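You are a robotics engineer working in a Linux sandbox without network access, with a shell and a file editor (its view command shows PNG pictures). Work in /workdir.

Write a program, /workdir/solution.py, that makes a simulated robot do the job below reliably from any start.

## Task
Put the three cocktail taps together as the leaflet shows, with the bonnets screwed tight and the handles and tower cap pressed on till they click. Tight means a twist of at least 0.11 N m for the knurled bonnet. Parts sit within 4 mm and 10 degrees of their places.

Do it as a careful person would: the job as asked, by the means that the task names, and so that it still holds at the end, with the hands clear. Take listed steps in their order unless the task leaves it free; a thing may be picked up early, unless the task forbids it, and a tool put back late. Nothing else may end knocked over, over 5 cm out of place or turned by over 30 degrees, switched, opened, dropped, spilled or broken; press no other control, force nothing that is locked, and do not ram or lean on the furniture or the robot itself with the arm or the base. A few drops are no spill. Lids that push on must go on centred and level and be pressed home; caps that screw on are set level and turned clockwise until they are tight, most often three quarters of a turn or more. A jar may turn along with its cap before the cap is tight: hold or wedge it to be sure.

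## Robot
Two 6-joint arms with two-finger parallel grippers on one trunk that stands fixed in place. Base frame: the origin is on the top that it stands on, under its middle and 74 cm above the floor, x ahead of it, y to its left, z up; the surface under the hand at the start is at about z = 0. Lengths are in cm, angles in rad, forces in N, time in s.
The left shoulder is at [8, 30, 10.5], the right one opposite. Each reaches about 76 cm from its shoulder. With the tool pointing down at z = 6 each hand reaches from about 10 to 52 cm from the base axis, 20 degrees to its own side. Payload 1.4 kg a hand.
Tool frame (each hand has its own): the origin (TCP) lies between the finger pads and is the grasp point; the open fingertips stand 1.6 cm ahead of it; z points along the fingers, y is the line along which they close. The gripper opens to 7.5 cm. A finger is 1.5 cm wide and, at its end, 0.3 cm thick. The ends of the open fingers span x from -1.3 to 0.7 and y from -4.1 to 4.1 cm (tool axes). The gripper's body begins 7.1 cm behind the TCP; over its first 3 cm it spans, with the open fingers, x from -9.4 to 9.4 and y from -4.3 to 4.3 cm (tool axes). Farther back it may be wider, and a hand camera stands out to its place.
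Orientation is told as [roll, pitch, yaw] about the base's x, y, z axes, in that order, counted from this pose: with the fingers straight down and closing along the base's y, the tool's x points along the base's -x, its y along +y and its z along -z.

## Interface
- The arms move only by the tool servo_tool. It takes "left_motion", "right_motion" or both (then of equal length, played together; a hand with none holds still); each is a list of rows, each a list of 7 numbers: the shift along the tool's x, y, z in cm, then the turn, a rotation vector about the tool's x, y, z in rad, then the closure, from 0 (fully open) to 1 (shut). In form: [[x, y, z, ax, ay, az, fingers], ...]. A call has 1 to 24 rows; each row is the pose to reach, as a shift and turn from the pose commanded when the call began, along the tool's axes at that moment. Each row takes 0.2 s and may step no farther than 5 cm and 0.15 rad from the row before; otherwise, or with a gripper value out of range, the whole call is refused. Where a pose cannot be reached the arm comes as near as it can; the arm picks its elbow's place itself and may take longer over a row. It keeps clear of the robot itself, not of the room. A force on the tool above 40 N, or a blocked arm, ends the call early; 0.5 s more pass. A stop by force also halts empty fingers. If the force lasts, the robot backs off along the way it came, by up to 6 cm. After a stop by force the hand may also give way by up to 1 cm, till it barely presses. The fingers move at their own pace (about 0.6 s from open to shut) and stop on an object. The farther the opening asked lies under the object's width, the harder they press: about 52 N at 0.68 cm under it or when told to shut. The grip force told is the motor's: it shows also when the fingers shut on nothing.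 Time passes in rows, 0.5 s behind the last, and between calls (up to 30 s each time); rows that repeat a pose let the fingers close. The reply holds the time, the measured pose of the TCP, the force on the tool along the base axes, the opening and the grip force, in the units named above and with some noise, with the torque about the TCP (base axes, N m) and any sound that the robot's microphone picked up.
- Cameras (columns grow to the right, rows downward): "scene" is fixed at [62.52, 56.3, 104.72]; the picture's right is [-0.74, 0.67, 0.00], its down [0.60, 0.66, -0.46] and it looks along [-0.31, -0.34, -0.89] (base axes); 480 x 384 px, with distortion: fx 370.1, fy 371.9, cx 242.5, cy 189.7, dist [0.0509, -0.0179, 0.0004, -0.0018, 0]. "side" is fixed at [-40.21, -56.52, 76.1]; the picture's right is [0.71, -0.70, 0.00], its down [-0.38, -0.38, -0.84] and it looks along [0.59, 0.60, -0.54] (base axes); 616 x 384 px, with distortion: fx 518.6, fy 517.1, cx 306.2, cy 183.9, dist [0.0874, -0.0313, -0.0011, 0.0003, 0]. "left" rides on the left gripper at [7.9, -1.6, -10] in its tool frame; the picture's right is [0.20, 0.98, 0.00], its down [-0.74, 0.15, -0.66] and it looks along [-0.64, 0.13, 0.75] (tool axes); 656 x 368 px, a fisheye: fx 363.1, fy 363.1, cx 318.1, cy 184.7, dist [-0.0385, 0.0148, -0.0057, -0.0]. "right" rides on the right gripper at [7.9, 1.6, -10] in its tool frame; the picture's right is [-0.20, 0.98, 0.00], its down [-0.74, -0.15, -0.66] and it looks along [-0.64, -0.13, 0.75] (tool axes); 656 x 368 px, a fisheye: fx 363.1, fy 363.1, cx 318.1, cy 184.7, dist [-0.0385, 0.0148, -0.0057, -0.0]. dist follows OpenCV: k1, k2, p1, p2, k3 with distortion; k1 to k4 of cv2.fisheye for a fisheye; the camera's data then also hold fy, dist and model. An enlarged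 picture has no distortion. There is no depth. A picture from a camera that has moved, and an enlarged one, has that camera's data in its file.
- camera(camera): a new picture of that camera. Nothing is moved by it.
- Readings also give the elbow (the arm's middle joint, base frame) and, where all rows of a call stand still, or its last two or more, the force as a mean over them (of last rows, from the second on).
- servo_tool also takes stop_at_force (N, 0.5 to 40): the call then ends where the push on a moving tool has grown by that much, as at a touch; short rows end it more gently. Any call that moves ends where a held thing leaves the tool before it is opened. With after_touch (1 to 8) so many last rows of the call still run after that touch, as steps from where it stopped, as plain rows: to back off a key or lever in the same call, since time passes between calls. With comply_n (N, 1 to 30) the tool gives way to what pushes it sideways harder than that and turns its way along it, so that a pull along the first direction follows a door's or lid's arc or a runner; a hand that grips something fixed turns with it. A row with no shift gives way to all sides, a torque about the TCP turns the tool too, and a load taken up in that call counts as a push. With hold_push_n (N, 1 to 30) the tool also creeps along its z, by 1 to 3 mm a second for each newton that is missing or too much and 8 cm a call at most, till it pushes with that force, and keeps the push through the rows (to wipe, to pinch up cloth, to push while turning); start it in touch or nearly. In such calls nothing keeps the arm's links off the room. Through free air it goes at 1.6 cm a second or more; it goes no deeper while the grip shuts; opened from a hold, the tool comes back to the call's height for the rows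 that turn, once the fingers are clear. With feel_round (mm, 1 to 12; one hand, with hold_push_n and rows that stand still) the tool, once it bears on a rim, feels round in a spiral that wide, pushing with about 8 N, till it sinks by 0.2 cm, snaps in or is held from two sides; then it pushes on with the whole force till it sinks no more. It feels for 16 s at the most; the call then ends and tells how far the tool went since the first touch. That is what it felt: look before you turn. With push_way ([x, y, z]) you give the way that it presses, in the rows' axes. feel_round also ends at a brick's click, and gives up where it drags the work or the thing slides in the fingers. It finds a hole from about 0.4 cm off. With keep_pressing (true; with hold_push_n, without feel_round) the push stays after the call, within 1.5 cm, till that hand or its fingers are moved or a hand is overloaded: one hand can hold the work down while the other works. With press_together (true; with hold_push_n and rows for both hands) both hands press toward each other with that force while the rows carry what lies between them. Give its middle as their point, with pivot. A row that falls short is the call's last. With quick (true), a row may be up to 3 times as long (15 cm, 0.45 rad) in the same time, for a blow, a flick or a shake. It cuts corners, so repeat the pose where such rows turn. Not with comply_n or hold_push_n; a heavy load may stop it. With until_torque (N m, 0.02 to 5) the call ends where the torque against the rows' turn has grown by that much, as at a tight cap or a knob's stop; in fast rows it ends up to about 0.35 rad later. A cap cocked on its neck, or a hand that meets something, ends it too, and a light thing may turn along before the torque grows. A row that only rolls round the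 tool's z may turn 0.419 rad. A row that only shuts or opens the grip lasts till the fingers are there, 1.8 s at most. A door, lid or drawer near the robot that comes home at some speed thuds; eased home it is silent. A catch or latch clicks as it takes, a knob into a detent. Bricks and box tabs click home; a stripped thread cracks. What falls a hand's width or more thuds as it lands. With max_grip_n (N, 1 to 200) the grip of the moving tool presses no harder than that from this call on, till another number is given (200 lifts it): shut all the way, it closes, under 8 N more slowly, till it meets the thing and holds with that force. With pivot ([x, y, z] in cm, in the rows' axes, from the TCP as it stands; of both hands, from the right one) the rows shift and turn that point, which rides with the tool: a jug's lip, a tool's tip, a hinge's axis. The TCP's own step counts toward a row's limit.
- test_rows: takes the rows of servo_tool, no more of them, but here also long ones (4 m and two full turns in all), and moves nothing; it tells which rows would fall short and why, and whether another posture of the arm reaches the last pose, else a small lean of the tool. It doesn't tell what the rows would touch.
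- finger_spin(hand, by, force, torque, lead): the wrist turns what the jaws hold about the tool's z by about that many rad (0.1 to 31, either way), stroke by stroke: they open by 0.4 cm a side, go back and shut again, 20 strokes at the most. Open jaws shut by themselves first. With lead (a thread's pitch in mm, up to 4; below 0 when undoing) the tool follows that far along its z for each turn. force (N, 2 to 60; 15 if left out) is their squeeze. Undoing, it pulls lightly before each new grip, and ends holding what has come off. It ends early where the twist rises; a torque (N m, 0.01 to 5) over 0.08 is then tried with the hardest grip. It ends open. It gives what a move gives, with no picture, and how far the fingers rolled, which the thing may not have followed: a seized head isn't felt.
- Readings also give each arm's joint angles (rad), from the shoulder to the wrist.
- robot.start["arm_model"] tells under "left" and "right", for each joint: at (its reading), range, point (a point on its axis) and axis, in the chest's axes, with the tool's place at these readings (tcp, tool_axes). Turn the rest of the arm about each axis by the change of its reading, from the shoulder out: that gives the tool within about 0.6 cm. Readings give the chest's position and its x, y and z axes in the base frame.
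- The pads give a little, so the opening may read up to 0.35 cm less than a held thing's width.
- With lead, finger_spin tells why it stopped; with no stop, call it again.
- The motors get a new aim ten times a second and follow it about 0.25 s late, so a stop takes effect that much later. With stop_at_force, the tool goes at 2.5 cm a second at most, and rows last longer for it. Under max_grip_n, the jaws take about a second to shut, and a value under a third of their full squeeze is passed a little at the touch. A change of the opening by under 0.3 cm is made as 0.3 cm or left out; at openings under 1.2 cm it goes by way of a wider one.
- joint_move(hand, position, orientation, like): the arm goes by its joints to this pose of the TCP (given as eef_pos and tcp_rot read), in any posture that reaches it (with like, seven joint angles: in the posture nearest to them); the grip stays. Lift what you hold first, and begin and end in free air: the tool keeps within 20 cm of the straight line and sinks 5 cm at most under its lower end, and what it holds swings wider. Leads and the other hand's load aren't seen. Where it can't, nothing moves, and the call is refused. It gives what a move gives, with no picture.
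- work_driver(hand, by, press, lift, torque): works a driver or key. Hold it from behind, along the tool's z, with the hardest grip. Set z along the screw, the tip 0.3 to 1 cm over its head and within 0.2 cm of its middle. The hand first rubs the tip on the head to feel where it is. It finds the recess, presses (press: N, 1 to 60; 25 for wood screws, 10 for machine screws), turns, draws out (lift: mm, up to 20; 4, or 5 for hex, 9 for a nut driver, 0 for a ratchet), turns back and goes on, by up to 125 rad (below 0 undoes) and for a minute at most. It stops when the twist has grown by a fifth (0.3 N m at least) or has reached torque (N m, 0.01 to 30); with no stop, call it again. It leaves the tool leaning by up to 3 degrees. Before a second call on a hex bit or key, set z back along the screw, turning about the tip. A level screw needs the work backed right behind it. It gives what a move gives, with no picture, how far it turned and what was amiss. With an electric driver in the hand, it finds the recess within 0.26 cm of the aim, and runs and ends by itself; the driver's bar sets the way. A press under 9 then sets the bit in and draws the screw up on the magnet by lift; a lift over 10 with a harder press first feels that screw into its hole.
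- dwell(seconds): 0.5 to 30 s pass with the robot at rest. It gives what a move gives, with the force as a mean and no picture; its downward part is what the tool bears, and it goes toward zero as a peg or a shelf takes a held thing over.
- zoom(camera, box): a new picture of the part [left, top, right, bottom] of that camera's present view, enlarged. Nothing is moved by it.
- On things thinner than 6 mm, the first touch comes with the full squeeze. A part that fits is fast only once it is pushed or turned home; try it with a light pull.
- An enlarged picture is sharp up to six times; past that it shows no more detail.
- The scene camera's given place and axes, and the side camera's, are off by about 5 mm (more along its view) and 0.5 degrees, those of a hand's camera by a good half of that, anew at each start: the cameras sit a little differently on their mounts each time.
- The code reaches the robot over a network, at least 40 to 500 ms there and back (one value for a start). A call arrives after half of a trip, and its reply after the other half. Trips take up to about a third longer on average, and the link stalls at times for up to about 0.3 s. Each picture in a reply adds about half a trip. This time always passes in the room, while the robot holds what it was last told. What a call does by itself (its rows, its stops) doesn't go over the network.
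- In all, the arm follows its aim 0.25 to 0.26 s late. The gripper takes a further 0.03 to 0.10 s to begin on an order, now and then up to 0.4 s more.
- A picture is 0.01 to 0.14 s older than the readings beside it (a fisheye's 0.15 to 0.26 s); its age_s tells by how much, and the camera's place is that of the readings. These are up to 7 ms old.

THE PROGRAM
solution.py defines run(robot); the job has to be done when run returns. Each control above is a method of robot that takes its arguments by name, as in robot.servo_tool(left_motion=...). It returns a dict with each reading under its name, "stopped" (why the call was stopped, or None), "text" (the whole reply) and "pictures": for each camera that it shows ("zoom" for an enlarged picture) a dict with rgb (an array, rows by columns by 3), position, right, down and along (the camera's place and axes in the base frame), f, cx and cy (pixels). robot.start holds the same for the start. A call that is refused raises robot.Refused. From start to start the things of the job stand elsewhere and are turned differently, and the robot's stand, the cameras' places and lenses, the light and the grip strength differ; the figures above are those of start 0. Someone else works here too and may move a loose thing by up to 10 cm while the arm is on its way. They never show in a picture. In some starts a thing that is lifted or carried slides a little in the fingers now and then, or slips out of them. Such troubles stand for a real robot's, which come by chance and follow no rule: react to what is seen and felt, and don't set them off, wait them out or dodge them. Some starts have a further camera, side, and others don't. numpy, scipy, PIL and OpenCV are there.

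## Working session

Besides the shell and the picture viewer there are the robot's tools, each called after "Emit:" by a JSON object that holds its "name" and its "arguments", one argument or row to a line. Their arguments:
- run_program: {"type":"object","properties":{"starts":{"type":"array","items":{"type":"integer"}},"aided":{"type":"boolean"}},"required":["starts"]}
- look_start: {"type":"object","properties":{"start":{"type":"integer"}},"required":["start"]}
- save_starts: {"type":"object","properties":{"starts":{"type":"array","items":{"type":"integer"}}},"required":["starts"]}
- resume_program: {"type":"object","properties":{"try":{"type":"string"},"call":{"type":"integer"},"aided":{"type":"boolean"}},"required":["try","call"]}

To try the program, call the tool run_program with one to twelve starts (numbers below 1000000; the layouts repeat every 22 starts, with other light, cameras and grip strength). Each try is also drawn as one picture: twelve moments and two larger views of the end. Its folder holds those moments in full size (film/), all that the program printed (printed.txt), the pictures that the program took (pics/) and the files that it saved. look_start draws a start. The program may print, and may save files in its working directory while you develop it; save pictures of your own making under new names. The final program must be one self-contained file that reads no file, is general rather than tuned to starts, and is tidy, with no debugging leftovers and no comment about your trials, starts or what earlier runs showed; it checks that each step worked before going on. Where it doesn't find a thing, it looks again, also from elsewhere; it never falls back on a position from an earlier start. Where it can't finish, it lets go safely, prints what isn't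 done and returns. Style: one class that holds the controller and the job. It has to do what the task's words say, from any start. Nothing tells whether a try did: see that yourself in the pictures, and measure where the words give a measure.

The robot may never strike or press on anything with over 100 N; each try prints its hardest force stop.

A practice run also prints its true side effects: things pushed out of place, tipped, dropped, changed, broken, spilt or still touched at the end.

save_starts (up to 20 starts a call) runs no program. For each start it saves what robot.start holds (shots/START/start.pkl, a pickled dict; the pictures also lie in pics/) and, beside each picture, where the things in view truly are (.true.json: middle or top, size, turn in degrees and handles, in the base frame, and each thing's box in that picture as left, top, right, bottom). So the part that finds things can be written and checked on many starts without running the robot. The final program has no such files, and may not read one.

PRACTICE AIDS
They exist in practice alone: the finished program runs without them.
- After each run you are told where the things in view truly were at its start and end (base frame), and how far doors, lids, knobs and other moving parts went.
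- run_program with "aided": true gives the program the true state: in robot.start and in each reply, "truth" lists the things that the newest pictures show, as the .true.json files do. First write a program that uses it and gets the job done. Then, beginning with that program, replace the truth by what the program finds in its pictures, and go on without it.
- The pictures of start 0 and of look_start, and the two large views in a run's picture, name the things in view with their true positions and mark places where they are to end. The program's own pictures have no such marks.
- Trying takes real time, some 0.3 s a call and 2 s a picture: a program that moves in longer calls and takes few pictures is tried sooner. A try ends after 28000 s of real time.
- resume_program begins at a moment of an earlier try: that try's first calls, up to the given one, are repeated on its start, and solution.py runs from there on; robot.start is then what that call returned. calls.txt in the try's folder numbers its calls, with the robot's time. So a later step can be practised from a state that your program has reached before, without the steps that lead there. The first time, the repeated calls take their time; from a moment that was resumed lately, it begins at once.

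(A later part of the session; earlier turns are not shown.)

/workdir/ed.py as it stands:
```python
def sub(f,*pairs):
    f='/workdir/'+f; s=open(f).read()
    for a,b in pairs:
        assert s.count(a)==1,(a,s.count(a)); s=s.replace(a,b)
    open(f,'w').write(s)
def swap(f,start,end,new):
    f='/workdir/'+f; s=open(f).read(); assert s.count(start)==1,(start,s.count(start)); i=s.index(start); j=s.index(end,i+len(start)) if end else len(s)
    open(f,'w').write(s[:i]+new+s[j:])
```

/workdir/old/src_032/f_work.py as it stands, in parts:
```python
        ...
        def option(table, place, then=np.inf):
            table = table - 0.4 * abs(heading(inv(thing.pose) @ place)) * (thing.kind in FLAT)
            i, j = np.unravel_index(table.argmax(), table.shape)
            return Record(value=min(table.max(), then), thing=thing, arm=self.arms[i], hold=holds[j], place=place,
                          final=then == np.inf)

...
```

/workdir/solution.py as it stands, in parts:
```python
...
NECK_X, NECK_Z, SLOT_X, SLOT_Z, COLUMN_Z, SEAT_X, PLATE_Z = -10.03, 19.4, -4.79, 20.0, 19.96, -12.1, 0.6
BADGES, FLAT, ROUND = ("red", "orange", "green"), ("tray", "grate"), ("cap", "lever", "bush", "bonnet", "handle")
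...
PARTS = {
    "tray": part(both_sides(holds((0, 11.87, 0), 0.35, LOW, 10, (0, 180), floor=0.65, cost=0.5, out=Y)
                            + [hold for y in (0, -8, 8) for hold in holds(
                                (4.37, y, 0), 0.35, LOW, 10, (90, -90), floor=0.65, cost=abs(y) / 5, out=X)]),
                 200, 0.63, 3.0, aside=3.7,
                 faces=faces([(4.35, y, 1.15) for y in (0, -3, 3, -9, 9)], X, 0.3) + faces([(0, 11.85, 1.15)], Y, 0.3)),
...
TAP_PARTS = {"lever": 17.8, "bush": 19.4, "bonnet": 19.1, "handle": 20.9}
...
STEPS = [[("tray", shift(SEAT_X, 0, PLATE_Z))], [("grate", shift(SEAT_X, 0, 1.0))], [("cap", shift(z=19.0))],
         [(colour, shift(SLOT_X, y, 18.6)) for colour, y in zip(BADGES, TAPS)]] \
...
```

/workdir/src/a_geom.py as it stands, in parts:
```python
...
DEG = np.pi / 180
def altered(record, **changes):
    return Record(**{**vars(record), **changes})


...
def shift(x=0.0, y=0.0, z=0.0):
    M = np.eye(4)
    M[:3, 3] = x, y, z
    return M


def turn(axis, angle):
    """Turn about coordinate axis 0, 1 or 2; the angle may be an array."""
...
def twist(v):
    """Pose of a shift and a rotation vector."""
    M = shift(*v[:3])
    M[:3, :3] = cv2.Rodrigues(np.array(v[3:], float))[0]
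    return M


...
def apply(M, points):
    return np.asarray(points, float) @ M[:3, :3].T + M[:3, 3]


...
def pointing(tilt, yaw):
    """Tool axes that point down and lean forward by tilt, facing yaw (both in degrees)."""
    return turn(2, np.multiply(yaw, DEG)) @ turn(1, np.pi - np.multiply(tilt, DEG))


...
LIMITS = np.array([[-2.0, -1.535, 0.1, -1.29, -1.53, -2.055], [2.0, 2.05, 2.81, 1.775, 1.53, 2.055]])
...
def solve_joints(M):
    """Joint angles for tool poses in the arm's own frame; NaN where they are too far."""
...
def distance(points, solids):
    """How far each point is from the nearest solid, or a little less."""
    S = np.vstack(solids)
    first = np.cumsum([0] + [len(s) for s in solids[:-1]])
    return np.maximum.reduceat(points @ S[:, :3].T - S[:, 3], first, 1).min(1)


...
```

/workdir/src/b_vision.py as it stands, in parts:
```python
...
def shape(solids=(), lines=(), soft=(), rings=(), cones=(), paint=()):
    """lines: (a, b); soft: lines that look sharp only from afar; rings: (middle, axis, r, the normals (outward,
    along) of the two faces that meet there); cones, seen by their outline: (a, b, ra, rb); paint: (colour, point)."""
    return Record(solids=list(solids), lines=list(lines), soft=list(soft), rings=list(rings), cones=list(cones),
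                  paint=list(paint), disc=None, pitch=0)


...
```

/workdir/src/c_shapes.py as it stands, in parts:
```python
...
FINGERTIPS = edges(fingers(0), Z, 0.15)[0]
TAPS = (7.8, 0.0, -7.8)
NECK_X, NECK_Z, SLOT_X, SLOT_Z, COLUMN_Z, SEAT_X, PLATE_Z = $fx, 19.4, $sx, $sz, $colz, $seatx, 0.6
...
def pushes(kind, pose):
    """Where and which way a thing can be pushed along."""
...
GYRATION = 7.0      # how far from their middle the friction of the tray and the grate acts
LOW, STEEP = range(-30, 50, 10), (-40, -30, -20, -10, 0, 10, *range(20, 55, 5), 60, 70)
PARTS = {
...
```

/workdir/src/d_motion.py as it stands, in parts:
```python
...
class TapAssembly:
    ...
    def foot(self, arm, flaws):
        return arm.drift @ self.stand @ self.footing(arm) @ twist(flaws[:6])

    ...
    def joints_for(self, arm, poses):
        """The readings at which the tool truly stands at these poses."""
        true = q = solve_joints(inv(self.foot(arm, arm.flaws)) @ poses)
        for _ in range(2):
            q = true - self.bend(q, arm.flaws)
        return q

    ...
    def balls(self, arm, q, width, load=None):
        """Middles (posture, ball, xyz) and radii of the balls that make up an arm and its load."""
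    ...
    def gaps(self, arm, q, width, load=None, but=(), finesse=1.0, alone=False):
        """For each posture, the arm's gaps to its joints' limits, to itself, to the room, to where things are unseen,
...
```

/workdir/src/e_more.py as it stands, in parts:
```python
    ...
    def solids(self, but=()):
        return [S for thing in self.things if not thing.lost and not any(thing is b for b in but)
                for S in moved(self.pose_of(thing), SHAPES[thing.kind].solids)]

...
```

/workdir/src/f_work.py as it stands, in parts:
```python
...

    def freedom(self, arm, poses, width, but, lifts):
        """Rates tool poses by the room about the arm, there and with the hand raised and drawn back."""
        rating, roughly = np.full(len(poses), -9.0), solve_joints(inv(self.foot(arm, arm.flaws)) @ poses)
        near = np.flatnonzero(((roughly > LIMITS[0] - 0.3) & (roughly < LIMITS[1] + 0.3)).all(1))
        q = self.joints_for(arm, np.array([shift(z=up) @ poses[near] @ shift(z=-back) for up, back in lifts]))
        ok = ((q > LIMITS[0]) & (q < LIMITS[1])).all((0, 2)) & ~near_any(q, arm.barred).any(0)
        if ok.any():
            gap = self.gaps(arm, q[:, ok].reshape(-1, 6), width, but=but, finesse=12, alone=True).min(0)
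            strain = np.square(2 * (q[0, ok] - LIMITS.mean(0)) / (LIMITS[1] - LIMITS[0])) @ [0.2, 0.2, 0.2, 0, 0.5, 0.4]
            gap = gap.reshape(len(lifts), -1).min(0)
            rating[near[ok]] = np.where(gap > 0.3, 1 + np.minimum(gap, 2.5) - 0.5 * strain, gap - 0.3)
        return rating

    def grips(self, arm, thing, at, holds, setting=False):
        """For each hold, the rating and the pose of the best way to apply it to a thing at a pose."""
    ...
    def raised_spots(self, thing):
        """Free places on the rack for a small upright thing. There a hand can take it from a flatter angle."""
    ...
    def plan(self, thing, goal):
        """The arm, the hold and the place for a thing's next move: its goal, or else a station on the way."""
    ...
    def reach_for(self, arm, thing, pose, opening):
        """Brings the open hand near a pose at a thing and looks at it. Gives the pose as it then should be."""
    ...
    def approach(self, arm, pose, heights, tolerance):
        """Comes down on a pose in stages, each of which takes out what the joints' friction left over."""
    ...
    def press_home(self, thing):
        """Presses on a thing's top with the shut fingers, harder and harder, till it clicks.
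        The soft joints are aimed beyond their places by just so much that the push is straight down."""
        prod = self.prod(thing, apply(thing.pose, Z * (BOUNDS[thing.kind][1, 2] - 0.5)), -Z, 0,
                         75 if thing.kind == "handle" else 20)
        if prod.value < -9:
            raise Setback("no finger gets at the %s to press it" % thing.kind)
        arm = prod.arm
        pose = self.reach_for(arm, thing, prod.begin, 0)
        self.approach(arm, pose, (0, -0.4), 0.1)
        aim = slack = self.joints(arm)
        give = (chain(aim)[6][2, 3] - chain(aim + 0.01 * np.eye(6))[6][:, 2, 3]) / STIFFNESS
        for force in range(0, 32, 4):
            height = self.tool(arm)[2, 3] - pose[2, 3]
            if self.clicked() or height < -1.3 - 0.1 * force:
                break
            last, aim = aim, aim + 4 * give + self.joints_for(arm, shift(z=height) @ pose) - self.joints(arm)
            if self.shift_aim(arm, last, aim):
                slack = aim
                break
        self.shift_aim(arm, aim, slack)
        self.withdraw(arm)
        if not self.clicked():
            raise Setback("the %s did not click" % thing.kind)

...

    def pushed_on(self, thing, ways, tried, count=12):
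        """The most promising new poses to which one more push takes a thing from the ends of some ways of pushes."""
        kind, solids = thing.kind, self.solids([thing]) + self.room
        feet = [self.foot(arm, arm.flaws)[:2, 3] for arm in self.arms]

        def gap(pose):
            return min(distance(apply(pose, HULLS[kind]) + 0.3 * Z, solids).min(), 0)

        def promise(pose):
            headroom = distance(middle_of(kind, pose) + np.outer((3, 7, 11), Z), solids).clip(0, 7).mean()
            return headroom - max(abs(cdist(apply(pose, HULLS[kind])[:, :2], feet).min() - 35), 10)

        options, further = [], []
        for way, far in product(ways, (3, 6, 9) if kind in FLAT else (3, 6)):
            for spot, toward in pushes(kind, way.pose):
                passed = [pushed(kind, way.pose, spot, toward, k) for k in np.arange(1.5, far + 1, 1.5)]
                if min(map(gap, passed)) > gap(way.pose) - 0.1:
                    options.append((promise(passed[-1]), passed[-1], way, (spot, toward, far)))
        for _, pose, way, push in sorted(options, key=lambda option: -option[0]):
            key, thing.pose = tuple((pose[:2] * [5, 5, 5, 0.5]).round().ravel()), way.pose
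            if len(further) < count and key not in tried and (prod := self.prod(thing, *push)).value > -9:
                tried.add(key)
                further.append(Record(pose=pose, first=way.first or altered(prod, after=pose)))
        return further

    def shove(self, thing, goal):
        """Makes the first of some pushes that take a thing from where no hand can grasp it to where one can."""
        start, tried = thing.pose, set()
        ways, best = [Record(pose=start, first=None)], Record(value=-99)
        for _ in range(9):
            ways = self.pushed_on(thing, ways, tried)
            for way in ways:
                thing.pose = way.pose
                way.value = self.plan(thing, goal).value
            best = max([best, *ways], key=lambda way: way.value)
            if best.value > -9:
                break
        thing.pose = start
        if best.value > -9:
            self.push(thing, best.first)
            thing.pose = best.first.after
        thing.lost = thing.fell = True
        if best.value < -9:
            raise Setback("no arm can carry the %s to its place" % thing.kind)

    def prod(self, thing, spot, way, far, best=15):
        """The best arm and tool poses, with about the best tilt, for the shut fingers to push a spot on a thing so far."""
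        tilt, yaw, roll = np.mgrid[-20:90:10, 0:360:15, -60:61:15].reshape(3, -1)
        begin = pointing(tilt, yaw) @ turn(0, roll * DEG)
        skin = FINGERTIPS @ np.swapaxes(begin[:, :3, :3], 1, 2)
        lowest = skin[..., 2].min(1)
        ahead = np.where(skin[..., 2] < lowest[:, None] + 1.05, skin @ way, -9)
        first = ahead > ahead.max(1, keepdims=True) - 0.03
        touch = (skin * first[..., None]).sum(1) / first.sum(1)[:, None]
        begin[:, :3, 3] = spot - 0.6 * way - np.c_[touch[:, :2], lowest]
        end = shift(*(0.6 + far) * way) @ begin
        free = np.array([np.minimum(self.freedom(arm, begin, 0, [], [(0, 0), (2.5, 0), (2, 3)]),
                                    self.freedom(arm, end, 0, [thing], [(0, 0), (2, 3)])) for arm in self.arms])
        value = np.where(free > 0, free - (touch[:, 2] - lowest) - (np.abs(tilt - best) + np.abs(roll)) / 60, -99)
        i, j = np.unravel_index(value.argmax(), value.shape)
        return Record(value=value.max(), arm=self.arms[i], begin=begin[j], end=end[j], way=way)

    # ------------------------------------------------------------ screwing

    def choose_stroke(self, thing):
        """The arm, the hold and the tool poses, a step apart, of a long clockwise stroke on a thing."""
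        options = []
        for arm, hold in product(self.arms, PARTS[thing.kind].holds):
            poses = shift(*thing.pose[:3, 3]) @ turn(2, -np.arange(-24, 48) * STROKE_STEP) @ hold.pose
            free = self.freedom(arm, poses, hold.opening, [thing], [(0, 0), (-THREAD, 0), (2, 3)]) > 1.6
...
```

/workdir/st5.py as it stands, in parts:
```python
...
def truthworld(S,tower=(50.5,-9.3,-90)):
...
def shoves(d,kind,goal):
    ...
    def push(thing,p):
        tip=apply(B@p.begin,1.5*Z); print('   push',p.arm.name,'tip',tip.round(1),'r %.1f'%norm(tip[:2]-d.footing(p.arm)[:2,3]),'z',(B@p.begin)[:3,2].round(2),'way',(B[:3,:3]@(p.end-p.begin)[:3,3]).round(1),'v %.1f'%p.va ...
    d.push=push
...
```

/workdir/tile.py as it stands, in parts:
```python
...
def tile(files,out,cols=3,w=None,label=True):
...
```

```bash
cd /workdir && cat a.txt; cat > q1.py <<'E'
from st5 import *
for S in (9,16):
    d=truthworld(S); B=inv(d.stand)
    for t in d.things:
        if t.kind=='tray': t.pose=STEPS[0][0][1]
    g=next(t for t in d.things if t.kind=='grate')
    for spot,way in pushes('grate',g.pose):
        for far in (3,6):
            t0=time.time(); p=d.prod(g,spot,way,far); print(S,apply(B,spot).round(1),(B[:3,:3]@way).round(2),far,p.arm.name,round(p.value,2),(B@p.begin)[:3,2].round(2),round(time.time()-t0,2)) if apply(B,spot)[0]<75 else 0
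    for k in ('bush','bonnet'):
        t=next(t for t in d.things if t.kind==k); H=PARTS[k].holds; tl=[round(np.arccos(-h.pose[2,2])/DEG) for h in H]
        for o in d.things:
            if o.kind in BADGES: o.pose=STEPS[3][BADGES.index(o.kind)][1]
        print(k,'goal',d.grips(d.arms[0],t,shift(NECK_X,7.8,TAP_PARTS[k]),H,True)[0][-7:].round(1),tl[-7:])
        for pl in d.raised_spots(t): 
            r=d.grips(d.arms[0],t,pl,H,True)[0][-7:]
            if r.max()>0: print('   ',apply(B,pl[:3,3]).round(1),r.round(1))
E
OMP_NUM_THREADS=1 python3 q1.py
```

```text
   push left tip [75.7 15.1  1.7] r 71.2 z [ 0.84  0.04 -0.54] way [-0.1  3.6  0. ] v -0.2 q [-0.22  1.15  0.49  0.48 -0.23 -0.85] -> [78.9 14.5] -7 17
   push left tip [69.4 15.7  1.6] r 65.0 z [ 0.66 -0.05 -0.75] way [-9.5  1.2  0. ] v 1.7 q [-0.2   1.05  0.51  0.83 -0.08 -0.81] -> [70.  15.6] -7 5
tra:l30x(0.5)
   no arm can carry the grate to its place 53
gra:NONE
cap:r50(1.3),p3.1
9 [67.4 -6.2  2.1] [0.96 0.29 0.  ] 3 right -1.14 [ 0.54  0.71 -0.45] 1.08
9 [67.4 -6.2  2.1] [0.96 0.29 0.  ] 6 left -99.0 [ 0.87  0.17 -0.47] 0.6
9 [68.4 -5.9  2.1] [-0.96 -0.29  0.  ] 3 left -99.0 [ 0.87  0.17 -0.47] 0.46
9 [68.4 -5.9  2.1] [-0.96 -0.29  0.  ] 6 left -99.0 [ 0.87  0.17 -0.47] 0.55
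9 [67.5 -4.9  2.1] [ 0.29 -0.96  0.  ] 3 left -99.0 [ 0.87  0.17 -0.47] 0.89
9 [67.5 -4.9  2.1] [ 0.29 -0.96  0.  ] 6 left -99.0 [ 0.87  0.17 -0.47] 0.65
9 [68.2 -7.2  2.1] [-0.29  0.96  0.  ] 3 right -0.34 [ 0.54  0.71 -0.45] 0.49
9 [68.2 -7.2  2.1] [-0.29  0.96  0.  ] 6 left -99.0 [ 0.87  0.17 -0.47] 0.62
bush goal [-9.  -9.  -9.  -9.  -9.   3.5  3.5] [30, 35, 40, 45, 50, 60, 70]
    [ 22.4 -12.3   1.4] [ 3.4  3.4  3.4  3.1  2.5 -0.9 -3.5]
    [ 29.1 -14.3   1.4] [ 3.   3.4  2.6  2.6  1.9 -0.9 -3.5]
    [ 16.8 -13.6   1.4] [ 3.4  3.4  3.4  2.8  1.8 -0.9 -3.5]
    [ 21.6 -14.9   1.4] [ 2.8  3.5  3.5  3.1  2.6 -0.9 -3.5]
    [ 28.3 -16.9   1.4] [ 2.5  3.5  3.5  2.6  2.5 -0.9 -3.5]
    [ 33.1 -18.3   1.4] [ 3.4  3.4  3.5  3.1  2.6 -0.9 -3.5]
bonnet goal [-9.  -9.  -9.  -9.  -9.   3.5  3.5] [30, 35, 40, 45, 50, 60, 70]
    [ 22.4 -12.3   1.4] [ 3.4  3.4  3.4  3.1  2.5 -0.9 -3.5]
    [ 29.1 -14.3   1.4] [ 3.5  3.4  3.1  2.4 -0.2 -0.9 -3.5]
    [ 16.8 -13.6   1.4] [ 3.4  3.4  3.4  3.1  2.7 -0.9 -3.5]
    [ 21.6 -14.9   1.4] [-1.2  2.5  2.9  2.8 -0.5 -0.9 -3.5]
    [ 28.3 -16.9   1.4] [-1.4  2.4  2.9  2.9 -0.5 -0.9 -3.5]
    [ 33.1 -18.3   1.4] [ 3.4  3.4  3.4  3.1  2.6 -0.9 -3.5]
    [ 15.3 -18.9   1.4] [-4.2 -3.  -2.3 -0.9  1.5 -0.9 -3.5]
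16 [68.  -2.2  2.1] [ 0.96 -0.28  0.  ] 3 left -99.0 [ 0.87  0.17 -0.47] 0.85
16 [68.  -2.2  2.1] [ 0.96 -0.28  0.  ] 6 left -99.0 [ 0.87  0.17 -0.47] 0.57
16 [69.  -2.5  2.1] [-0.96  0.28  0.  ] 3 left -99.0 [ 0.87  0.17 -0.47] 0.4
16 [69.  -2.5  2.1] [-0.96  0.28  0.  ] 6 left -99.0 [ 0.87  0.17 -0.47] 0.52
16 [68.9 -1.2  2.1] [-0.28 -0.96  0.  ] 3 left -99.0 [ 0.87  0.17 -0.47] 0.56
16 [68.9 -1.2  2.1] [-0.28 -0.96  0.  ] 6 left -99.0 [ 0.87  0.17 -0.47] 0.52
16 [68.2 -3.5  2.1] [0.28 0.96 0.  ] 3 left -99.0 [ 0.87  0.17 -0.47] 0.65
16 [68.2 -3.5  2.1] [0.28 0.96 0.  ] 6 left -99.0 [ 0.87  0.17 -0.47] 0.57
bush goal [-9.  -9.  -9.  -9.  -9.   3.5  3.5] [30, 35, 40, 45, 50, 60, 70]
    [21.4 -5.   1.4] [ 3.4  3.3  3.3  2.9  2.8 -0.9 -3.5]
    [28.4 -5.2  1.4] [ 3.   3.4  2.5  2.7  2.8 -0.9 -3.5]
    [16.4 -7.7  1.4] [ 3.4  3.4  3.4  3.1  2.6 -0.9 -3.5]
    [21.3 -7.7  1.4] [ 2.6  3.5  3.4  3.1  2.5 -0.9 -3.5]
    [28.3 -7.9  1.4] [ 2.6  3.5  3.5  3.1  2.6 -0.9 -3.5]
    [33.3 -7.9  1.4] [ 2.8  3.   3.   3.1  2.6 -0.9 -3.5]
bonnet goal [-9.  -9.  -9.  -9.  -9.   3.5  3.5] [30, 35, 40, 45, 50, 60, 70]
    [21.4 -5.   1.4] [ 3.4  3.3  3.3  2.9  2.4 -0.9 -3.5]
    [28.4 -5.2  1.4] [ 3.5  3.4  3.1  2.4 -0.2 -0.9 -3.5]
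    [16.4 -7.7  1.4] [ 3.4  3.4  3.4  3.1  2.7 -0.9 -3.5]
    [21.3 -7.7  1.4] [-1.3  2.4  2.8  2.8 -0.5 -0.9 -3.5]
    [28.3 -7.9  1.4] [-1.4  2.5  2.9  2.9 -0.5 -0.9 -3.5]
    [33.3 -7.9  1.4] [ 2.4  2.9  3.   3.1  2.7 -0.9 -3.5]
    [ 16.3 -13.3   1.4] [-4.2 -3.2 -2.3 -1.1  1.2 -0.9 -3.5]
```

```bash
cd /workdir && sed -i 's/\*range(20, 55, 5), 60, 70)/*range(20, 65, 5), 70)/' src/c_shapes.py && cat > q1.py <<'E'
from st5 import *
def prod(self, thing, spot, way, far,N=150000):
    begin=np.tile(np.eye(4),(N,1,1)); begin[:,:3,:3]=Rotation.random(N,random_state=0).as_matrix(); begin=begin[begin[:,2,2]<0.05]
    begin[:,:3,3]=spot-1.5*begin[:,:3,2]; out=[]; all_=begin
    for arm in self.arms:
        q=self.joints_for(arm,all_); begin=all_[((q>LIMITS[0]-.2)&(q<LIMITS[1]+.2)).all(1)].copy()
        skin = FINGERTIPS @ np.swapaxes(begin[:, :3, :3], 1, 2)
        lowest = skin[..., 2].min(1)
        ahead = np.where(skin[..., 2] < lowest[:, None] + 1.05, skin @ way, -9)
        first = ahead > ahead.max(1, keepdims=True) - 0.03
        touch = (skin * first[..., None]).sum(1) / first.sum(1)[:, None]
        begin[:, :3, 3] = spot - 0.6 * way - np.c_[touch[:, :2], lowest]
        end = shift(*(0.6 + far) * way) @ begin
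        f=np.minimum(self.freedom(arm, begin, 0, [], [(0, 0), (2.5, 0), (2, 3)]),self.freedom(arm, end, 0, [thing], [(0, 0), (2, 3)]))
        if len(f) and f.max()>0:
            i=f.argmax(); out.append((arm.name,int((f>0).sum()),f[i].round(1),(B@begin[i])[:3,2].round(2),self.joints_for(arm,begin[i]).round(2),(touch[i,2]-lowest[i]).round(1)))
        else: out.append((arm.name,f.max(initial=-9).round(1)))
    return out
S=int(sys.argv[1])
d=truthworld(S); B=inv(d.stand)
for t in d.things:
    if t.kind=='tray': t.pose=STEPS[0][0][1]
g=next(t for t in d.things if t.kind=='grate')
F=PARTS['grate'].faces+[(np.array((k*4.05,m*10.5,.3)),-k*X) for k in (1,-1) for m in (1,-1)]+[(np.array((k*3.5,m*11.5,.5)),-m*Y) for k in (1,-1) for m in (1,-1)]
for spot,way in F:
    spot,way=apply(g.pose,spot),g.pose[:3,:3]@way
    if apply(B,spot)[0]<75: print(S,apply(B,spot).round(1),(B[:3,:3]@way).round(2),*[' '.join(map(str,o)) for o in prod(d,g,spot,way,3)],sep=' | ',flush=True)
E
(OMP_NUM_THREADS=1 timeout 570 python3 q1.py 9 > a.txt 2>&1 &); OMP_NUM_THREADS=1 timeout 570 python3 q1.py 16 > b.txt 2>&1; sleep 15; cat a.txt b.txt
```

```text
bash: 10899 Killed                     OMP_NUM_THREADS=1 timeout 570 python3 q1.py 16 > b.txt 2>&1
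```

```bash
cd /workdir && pkill -f q1.py; free -g; sed -i 's/N=150000/N=40000/; s/^        f=np.minimum(self.freedom(arm, begin, 0, \[\], .*$/        f=np.concatenate([np.minimum(self.freedom(arm, begin[i:i+500], 0, [], [(0, 0), (2.5, 0), (2, 3)]),self.freedom(arm, end[i:i+500], 0, [thing], [(0, 0), (2, 3)])) for i in range(0,len(begin),500)]+[[]])/' q1.py; (OMP_NUM_THREADS=1 timeout 570 python3 q1.py 9 > a.txt 2>&1 &); OMP_NUM_THREADS=1 timeout 570 python3 q1.py 16 > b.txt 2>&1; sleep 8; cat a.txt b.txt
```

```text
               total        used        free      shared  buff/cache   available
Mem:               3           0           3           0           0           3
Swap:              0           0           0
9 | [67.4 -6.2  2.1] | [0.96 0.29 0.  ] | left -1.4 | right 1 1.3 [ 0.59  0.61 -0.53] [ 0.26  0.92  0.87  0.38 -0.45 -0.15] 1.0
9 | [68.4 -5.9  2.1] | [-0.96 -0.29  0.  ] | left -1.8 | right 1 1.3 [ 0.82  0.28 -0.5 ] [ 0.3   1.05  0.77  0.24 -0.03  1.19] 1.0
9 | [67.5 -4.9  2.1] | [ 0.29 -0.96  0.  ] | left -0.6 | right 1 1.3 [ 0.66  0.5  -0.56] [ 0.27  1.11  0.59  0.46 -0.31  1.04] 1.0
9 | [68.2 -7.2  2.1] | [-0.29  0.96  0.  ] | left -2.2 | right 4 1.6 [ 0.33  0.8  -0.5 ] [ 0.18  1.02  0.76  0.59 -0.82 -1.92] 0.6
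9 | [69.5 -9.7  0.3] | [-0.29  0.96  0.  ] | left -9.0 | right 5 1.7 [ 0.74  0.19 -0.64] [ 0.23  1.01  0.75  0.48 -0.02  0.99] 1.0
9 | [67.2 -2.   0.3] | [ 0.29 -0.96  0.  ] | left -0.8 | right -1.4
9 | [68.4 -9.5  0.5] | [0.96 0.29 0.  ] | left -2.7 | right 12 2.0 [ 0.4   0.65 -0.65] [ 0.22  0.92  0.91  0.59 -0.58 -1.91] 0.4
9 | [66.4 -2.8  0.5] | [0.96 0.29 0.  ] | left -1.7 | right -0.5
16 | [68.  -2.2  2.1] | [ 0.96 -0.28  0.  ] | left -0.6 | right 1 1.2 [ 0.67  0.58 -0.46] [ 0.3   1.    0.91  0.14 -0.37  1.19] 1.0
16 | [69.  -2.5  2.1] | [-0.96  0.28  0.  ] | left -2.3 | right -1.1
16 | [68.9 -1.2  2.1] | [-0.28 -0.96  0.  ] | left 4 1.6 [ 0.61 -0.66 -0.44] [-0.3   1.19  0.46  0.39  0.47 -0.52] 0.4 | right -1.5
16 | [68.2 -3.5  2.1] | [0.28 0.96 0.  ] | left -2.1 | right -0.1
16 | [67.9 -6.4  0.3] | [0.28 0.96 0.  ] | left -2.6 | right -0.3
16 | [70.1  1.4  0.3] | [-0.28 -0.96  0.  ] | left -0.2 | right -4.3
16 | [67.1 -5.6  0.5] | [ 0.96 -0.28  0.  ] | left -2.9 | right -0.2
16 | [69.   1.1  0.5] | [ 0.96 -0.28  0.  ] | left -0.6 | right -1.6
```

```bash
cd /workdir && cat > e1.py <<'E'
from ed import sub, swap
swap('src/f_work.py','    def prod(','    # ------------------------------------------------------------ screwing','''    def prod(self, thing, spot, way, far, best=15):
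        """The best arm, opening and tool poses, with about the best tilt, for a fingertip to push a spot on a thing
        so far. The fingers are shut, or else open where only one of them gets there."""
        options = []
        for sides, step in (((0,), 15), ((1, -1), 7)):
            tilt, yaw, roll = np.mgrid[-20:90:step * 2 / 3, 0:360:step, -60:61:step].reshape(3, -1)
            poses = pointing(tilt, yaw) @ turn(0, roll * DEG)
            for arm, side in product(self.arms, sides):
                tip = FINGERTIPS[FINGERTIPS[:, 1] * side >= 0] + 3.75 * side * Y
                poses[:, :3, 3] = spot - poses[:, :3, :3] @ (0, 3.75 * side, 1.5)
                some = self.in_range(arm, poses)
                some = some[::1 + len(some) // 700]
                begin, above = touching(poses[some], tip, spot - 0.6 * way, way)
                end, width = shift(*(0.6 + far) * way) @ begin, 7.5 * abs(side)
                free = self.freedom(arm, begin, width, [], [(0, 0), (2.5, 0), (2, 3)])
                free[free > 0] = np.minimum(free[free > 0], self.freedom(arm, end[free > 0], width, [thing], [(0, 0), (2, 3)]))
                value = free - above - (np.abs(tilt - best) + np.abs(roll))[some] / 60
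                options += [Record(value=value[i], arm=arm, begin=begin[i], end=end[i], way=way, width=width)
                            for i in np.flatnonzero(free > 0)]
            if options or way[2]:
                break
        return max(options, key=lambda option: option.value, default=Record(value=-99))

''')
sub('src/f_work.py',
('''        rating, roughly = np.full(len(poses), -9.0), solve_joints(inv(self.foot(arm, arm.flaws)) @ poses)
        near = np.flatnonzero(((roughly > LIMITS[0] - 0.3) & (roughly < LIMITS[1] + 0.3)).all(1))
''','''        rating, near = np.full(len(poses), -9.0), self.in_range(arm, poses)
'''),
('''    def freedom(''','''    def in_range(self, arm, poses):
        """Which of some tool poses the arm's joints about allow."""
        q = solve_joints(inv(self.foot(arm, arm.flaws)) @ poses)
        return np.flatnonzero(((q > LIMITS[0] - 0.15) & (q < LIMITS[1] + 0.15)).all(1))

    def freedom('''),
('self.reach_for(arm, thing, prod.begin, 0)\n        self.approach(arm, begin','self.reach_for(arm, thing, prod.begin, prod.width)\n        self.approach(arm, begin'),
('''                further.append(Record(pose=pose, first=way.first or altered(prod, after=pose)))
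        return further
''','''                further.append(Record(pose=pose, first=way.first or altered(prod, after=pose),
                                      ease=min(way.ease, prod.value), promise=worth))
        return sorted(further, key=lambda way: -way.promise - way.ease)[:count]
'''),
('for _, pose, way, push in sorted','for worth, pose, way, push in sorted'),
('if len(further) < count and','if len(further) < 2 * count and'),
('count=12):\n        """The most promising','count=8):\n        """The most promising'),
('[Record(pose=start, first=None)], Record(value=-99)','[Record(pose=start, first=None, ease=3)], Record(value=-99)'),
('way.value = self.plan(thing, goal).value\n','way.value = self.plan(thing, goal).value + way.ease\n'))
sub('src/c_shapes.py',('''TAPS = (7.8''','''

def touching(poses, tip, spot, way):
    """Shifts tool poses so that the points of a fingertip come down to a spot's height and up to it along a way.
    Also gives how far above their lowest point they touch."""
    skin = tip @ np.swapaxes(poses[:, :3, :3], 1, 2)
    lowest = skin[..., 2].min(1)
    ahead = np.where(skin[..., 2] < lowest[:, None] + 1.05, skin @ way, -9)
    first = ahead > ahead.max(1, keepdims=True) - 0.03
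    touch = (skin * first[..., None]).sum(1) / first.sum(1)[:, None]
    poses = poses.copy()
    poses[:, :3, 3] = spot - np.c_[touch[:, :2], lowest]
    return poses, touch[:, 2] - lowest


TAPS = (7.8'''))
sub('src/a_geom.py',('''    return np.maximum.reduceat(points @ S[:, :3].T - S[:, 3], first, 1).min(1)
''','''    return np.concatenate([np.maximum.reduceat(some @ S[:, :3].T - S[:, 3], first, 1).min(1)
                           for some in np.array_split(points, 1 + len(points) // 2000)])
'''))
sub('st5.py',("print('   push',p.arm.name,'tip',tip.round(1)","print('   push',p.arm.name,p.width,'tip',tip.round(1)"))
E
python3 e1.py; (OMP_NUM_THREADS=1 timeout 570 python3 st5.py 9 8 > a.txt 2>&1 &); OMP_NUM_THREADS=1 timeout 570 python3 st5.py 16 8 > b.txt 2>&1; sleep 5; cat a.txt b.txt
```

```text
   push left 0.0 tip [75.7 15.1  1.7] r 71.2 z [ 0.84  0.04 -0.54] way [-0.1  3.6  0. ] v -0.2 q [-0.22  1.15  0.49  0.48 -0.23 -0.85] -> [78.9 14.5] -7 16
   push left 0.0 tip [69.4 15.7  1.6] r 65.0 z [ 0.66 -0.05 -0.75] way [-9.5  1.2  0. ] v 1.7 q [-0.2   1.05  0.51  0.83 -0.08 -0.81] -> [70.  15.6] -7 7
tra:l30x(0.5)
   push left 0.0 tip [75.6 14.   1.3] r 71.4 z [ 0.67 -0.25 -0.7 ] way [-4.2  8.6  0. ] v -1.0 q [-0.27  1.21  0.38  0.72  0.06  1.87] -> [75.4 20.1] -1 10
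tra:l40x(0.2)
   no arm can carry the grate to its place 12
gra:NONE
cap:r45(2.7),p3.1
red:l55R>(-0.8),l90R(0.4)
ora:l60(1.8)
gre:l55R(3.1)
lev:l55(1.9)
bus:l35>(-0.3)[12s],l55(0.9)[15s]
bon:NONE,sl7
han:l65(2.8),p3.4
```

```bash
cd /workdir && cat a.txt; cat > q1.py <<'E'
from st5 import *
for S in (9,16):
    d=truthworld(S); B=inv(d.stand)
    for t in d.things:
        if t.kind=='tray': t.pose=STEPS[0][0][1]
    g=next(t for t in d.things if t.kind=='grate')
    for spot,way in pushes('grate',g.pose):
        for far in (3,9):
          if apply(B,spot)[0]<75:
            t0=time.time(); p=d.prod(g,spot,way,far); print(S,apply(B,spot).round(1),(B[:3,:3]@way).round(2),far,*((p.arm.name,p.width,round(p.value,2),(B@p.begin)[:3,2].round(2)) if p.value>-9 else ()),round(time.time()-t0,2))
E
OMP_NUM_THREADS=1 python3 q1.py
```

```text
   push left 0.0 tip [75.7 15.1  1.7] r 71.2 z [ 0.84  0.04 -0.54] way [-0.1  3.6  0. ] v -0.2 q [-0.22  1.15  0.49  0.48 -0.23 -0.85] -> [78.9 14.5] -7 16
   push left 0.0 tip [69.4 15.7  1.6] r 65.0 z [ 0.66 -0.05 -0.75] way [-9.5  1.2  0. ] v 1.7 q [-0.2   1.05  0.51  0.83 -0.08 -0.81] -> [70.  15.6] -7 7
tra:l30x(0.5)
9 [67.4 -6.2  2.1] [0.96 0.29 0.  ] 3 right 0.0 -1.14 [ 0.54  0.71 -0.45] 0.33
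9 [67.4 -6.2  2.1] [0.96 0.29 0.  ] 9 1.51
9 [68.4 -5.9  2.1] [-0.96 -0.29  0.  ] 3 right 7.5 -0.29 [ 0.77  0.28 -0.58] 0.86
9 [68.4 -5.9  2.1] [-0.96 -0.29  0.  ] 9 0.86
9 [67.5 -4.9  2.1] [ 0.29 -0.96  0.  ] 3 1.51
9 [67.5 -4.9  2.1] [ 0.29 -0.96  0.  ] 9 1.56
9 [68.2 -7.2  2.1] [-0.29  0.96  0.  ] 3 right 0.0 -0.34 [ 0.54  0.71 -0.45] 0.19
9 [68.2 -7.2  2.1] [-0.29  0.96  0.  ] 9 1.13
16 [68.  -2.2  2.1] [ 0.96 -0.28  0.  ] 3 1.53
16 [68.  -2.2  2.1] [ 0.96 -0.28  0.  ] 9 1.56
16 [69.  -2.5  2.1] [-0.96  0.28  0.  ] 3 0.92
16 [69.  -2.5  2.1] [-0.96  0.28  0.  ] 9 0.89
16 [68.9 -1.2  2.1] [-0.28 -0.96  0.  ] 3 1.16
16 [68.9 -1.2  2.1] [-0.28 -0.96  0.  ] 9 1.13
16 [68.2 -3.5  2.1] [0.28 0.96 0.  ] 3 1.36
16 [68.2 -3.5  2.1] [0.28 0.96 0.  ] 9 1.36
```

```bash
cd /workdir && pkill -f st5.py; cat > q1.py <<'E'
from st5 import *
rng=np.random.default_rng(0)
def best(d,g,arm,spot,way,side,lifts=((0,0),(2.5,0),(2,3))):
    tip=FINGERTIPS[FINGERTIPS[:,1]*side>=0]+3.75*side*Y; w=7.5*abs(side)
    R=Rotation.random(30000,random_state=0); P=np.tile(np.eye(4),(len(R),1,1)); P[:,:3,:3]=R.as_matrix(); P=P[P[:,2,2]<0]
    P[:,:3,3]=spot-P[:,:3,:3]@(0,3.75*side,1.5); P=P[d.in_range(arm,P)][:1500]
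    if not len(P): return None
    for it in range(5):
        b,ab=touching(P,tip,spot-.6*way,way); f=d.freedom(arm,b,w,[],lifts); top=P[np.argsort(-f)[:8]]; i=f.argmax(); bb=b[i]; ff=f[i]
        P=np.vstack([top]+[top@twist(np.r_[0,0,0,rng.normal(size=3)*.12*.6**it]) for _ in range(30)]); P[:,:3,3]=spot-P[:,:3,:3]@(0,3.75*side,1.5)
    q=d.joints_for(arm,np.array([shift(z=u)@bb@shift(z=-k) for u,k in lifts]))
    if not np.isfinite(q).all(): return None
    G=d.gaps(arm,q,w,finesse=12,alone=True); m,r=d.balls(arm,q,w); D=distance(m.reshape(-1,3),d.solids()).reshape(m.shape[:2])-r; D[:,:36]*=12; k=np.unravel_index(D.argmin(),D.shape)
    return '%s side %d: %.1f z%s q%s lim %.1f thing %.1f ball %d/%d at %s'%(arm.name,side,ff,(B@bb)[:3,2].round(2),q[0].round(2),G[0].min(),G[4].min(),k[1],k[0],m[k].round(0))
S=int(sys.argv[1])
d=truthworld(S); B=inv(d.stand)
for t in d.things:
    if t.kind=='tray': t.pose=STEPS[0][0][1] if len(sys.argv)<3 else shift(-30,45)
g=next(t for t in d.things if t.kind=='grate')
if (B@g.pose)[0,1]>0: g.pose=g.pose@turn(2,np.pi)
s=np.sign((B@g.pose)[1,0])   # +1 if grate x points left
for name,spot,way in (('tab to left',(-s*1.2,11,2.1),s*X),('hook',(0,10.48,2.1),Y),('top corner',(s*3.3,10.8,1.9),0*X),('top tab',(0,11,3.5),0*X)):
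    print(S,name)
    for side in (0,1,-1): print('   ',best(d,g,d.arms[0],apply(g.pose,spot),g.pose[:3,:3]@way if way.any() else -Z*.01,side),flush=True)
E
(OMP_NUM_THREADS=1 timeout 570 python3 q1.py 9 > a.txt 2>&1 &); OMP_NUM_THREADS=1 timeout 570 python3 q1.py 16 > b.txt 2>&1; sleep 8; cat a.txt b.txt
```

```text
9 tab to left
    left side 0: -1.9 z[ 0.59 -0.81 -0.02] q[-0.54  1.47  0.41 -0.32  0.4   1.59] lim 6.1 thing -1.6 ball 53/0 at [-8.  7.  4.]
    left side 1: -3.1 z[ 0.45 -0.81 -0.38] q[-0.51  1.27  0.35  0.37  0.51  0.41] lim 0.3 thing -2.8 ball 53/1 at [-9.  8. 15.]
    left side -1: -2.9 z[ 0.85 -0.31 -0.42] q[-0.49  1.24  0.42  0.32 -0.13 -0.41] lim 3.6 thing -2.6 ball 53/1 at [-11.   8.  15.]
9 hook
    left side 0: -1.0 z[ 0.22 -0.95 -0.2 ] q[-0.34  1.28  0.53  0.09  0.97  1.5 ] lim 12.0 thing -0.7 ball 42/0 at [-11.  12.   4.]
    left side 1: 1.7 z[ 0.4  -0.91 -0.09] q[-0.32  1.37  0.32 -0.02  0.83 -0.79] lim 1.1 thing 0.9 ball 48/2 at [-13.  11.  12.]
    left side -1: -2.0 z[ 0.82 -0.39 -0.42] q[-0.44  1.24  0.41  0.32  0.   -0.32] lim 2.9 thing -1.7 ball 53/1 at [-14.  10.  15.]
9 top corner
    left side 0: 1.7 z[ 0.53 -0.77 -0.36] q[-0.33  1.29  0.35  0.34  0.59 -0.64] lim 1.0 thing 0.9 ball 59/0 at [-11.   4.   3.]
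    left side 1: 2.1 z[ 0.52 -0.85  0.08] q[-0.32  1.48  0.3  -0.36  0.7  -1.48] lim 1.5 thing 1.4 ball 50/0 at [-11.  15.   5.]
    left side -1: -0.2 z[ 0.13 -0.99  0.04] q[-0.32  1.46  0.27 -0.29  1.12  1.02] lim 0.3 thing 0.1 ball 37/2 at [-14.  10.  13.]
9 top tab
    left side 0: 1.7 z[ 0.58 -0.79 -0.21] q[-0.36  1.36  0.35  0.07  0.56 -1.08] lim 2.3 thing 0.9 ball 50/0 at [-10.  15.   4.]
    left side 1: 1.3 z[ 0.67 -0.74  0.09] q[-0.38  1.46  0.29 -0.32  0.45 -1.57] lim 1.1 thing 0.5 ball 69/1 at [-17.  11.  17.]
    left side -1: -0.3 z[ 0.68 -0.57 -0.47] q[-0.39  1.22  0.39  0.44  0.28 -0.39] lim 1.3 thing -0.0 ball 59/0 at [-11.   5.   2.]
16 tab to left
    left side 0: -0.5 z[ 0.63 -0.59 -0.5 ] q[-0.39  1.17  0.55  0.36  0.31 -1.2 ] lim 10.9 thing -0.2 ball 55/2 at [-14.   7.  13.]
    left side 1: -1.8 z[ 0.68 -0.64 -0.36] q[-0.43  1.28  0.39  0.25  0.3  -1.55] lim 2.7 thing -1.5 ball 59/2 at [-3.  3. 16.]
    left side -1: -0.4 z[ 0.68 -0.47 -0.56] q[-0.4   1.19  0.38  0.57  0.17 -0.22] lim 0.2 thing -0.1 ball 52/2 at [-17.   9.  17.]
16 hook
    left side 0: -1.1 z[ 0.78 -0.3  -0.55] q[-0.42  1.27  0.33  0.52 -0.04 -1.5 ] lim -0.7 thing -0.8 ball 54/1 at [-16.   8.  16.]
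    left side 1: -2.9 z[ 0.78 -0.58 -0.24] q[-0.52  1.37  0.24  0.17  0.13 -0.22] lim -2.6 thing -2.6 ball 69/0 at [-9.  9. 18.]
    left side -1: -1.2 z[ 0.81 -0.29 -0.51] q[-0.41  1.23  0.35  0.5  -0.06 -0.37] lim -0.7 thing -0.9 ball 59/0 at [-11.   7.   2.]
16 top corner
    left side 0: 2.7 z[ 0.64 -0.63 -0.44] q[-0.29  1.24  0.39  0.41  0.43 -0.67] lim 2.0 thing 1.8 ball 59/0 at [-13.   6.   4.]
    left side 1: 3.1 z[ 0.55 -0.83 -0.12] q[-0.27  1.29  0.47 -0.07  0.71 -0.96] lim 7.9 thing 2.2 ball 57/1 at [-16.   9.  10.]
    left side -1: 2.0 z[ 0.68 -0.57 -0.46] q[-0.36  1.17  0.41  0.45  0.3   0.72] lim 1.5 thing 1.1 ball 52/0 at [-17.  12.  14.]
16 top tab
    left side 0: 2.6 z[ 0.57 -0.77 -0.29] q[-0.31  1.3   0.37  0.22  0.59 -0.76] lim 1.9 thing 1.8 ball 59/0 at [-11.   5.   4.]
    left side 1: 2.6 z[ 0.55 -0.81  0.22] q[-0.32  1.49  0.32 -0.55  0.63 -1.4 ] lim 2.1 thing 1.8 ball 56/1 at [-13.  10.  10.]
    left side -1: 1.9 z[ 0.69 -0.49 -0.54] q[-0.34  1.17  0.42  0.53  0.24 -0.38] lim 2.1 thing 1.0 ball 48/2 at [-14.  11.  12.]
```

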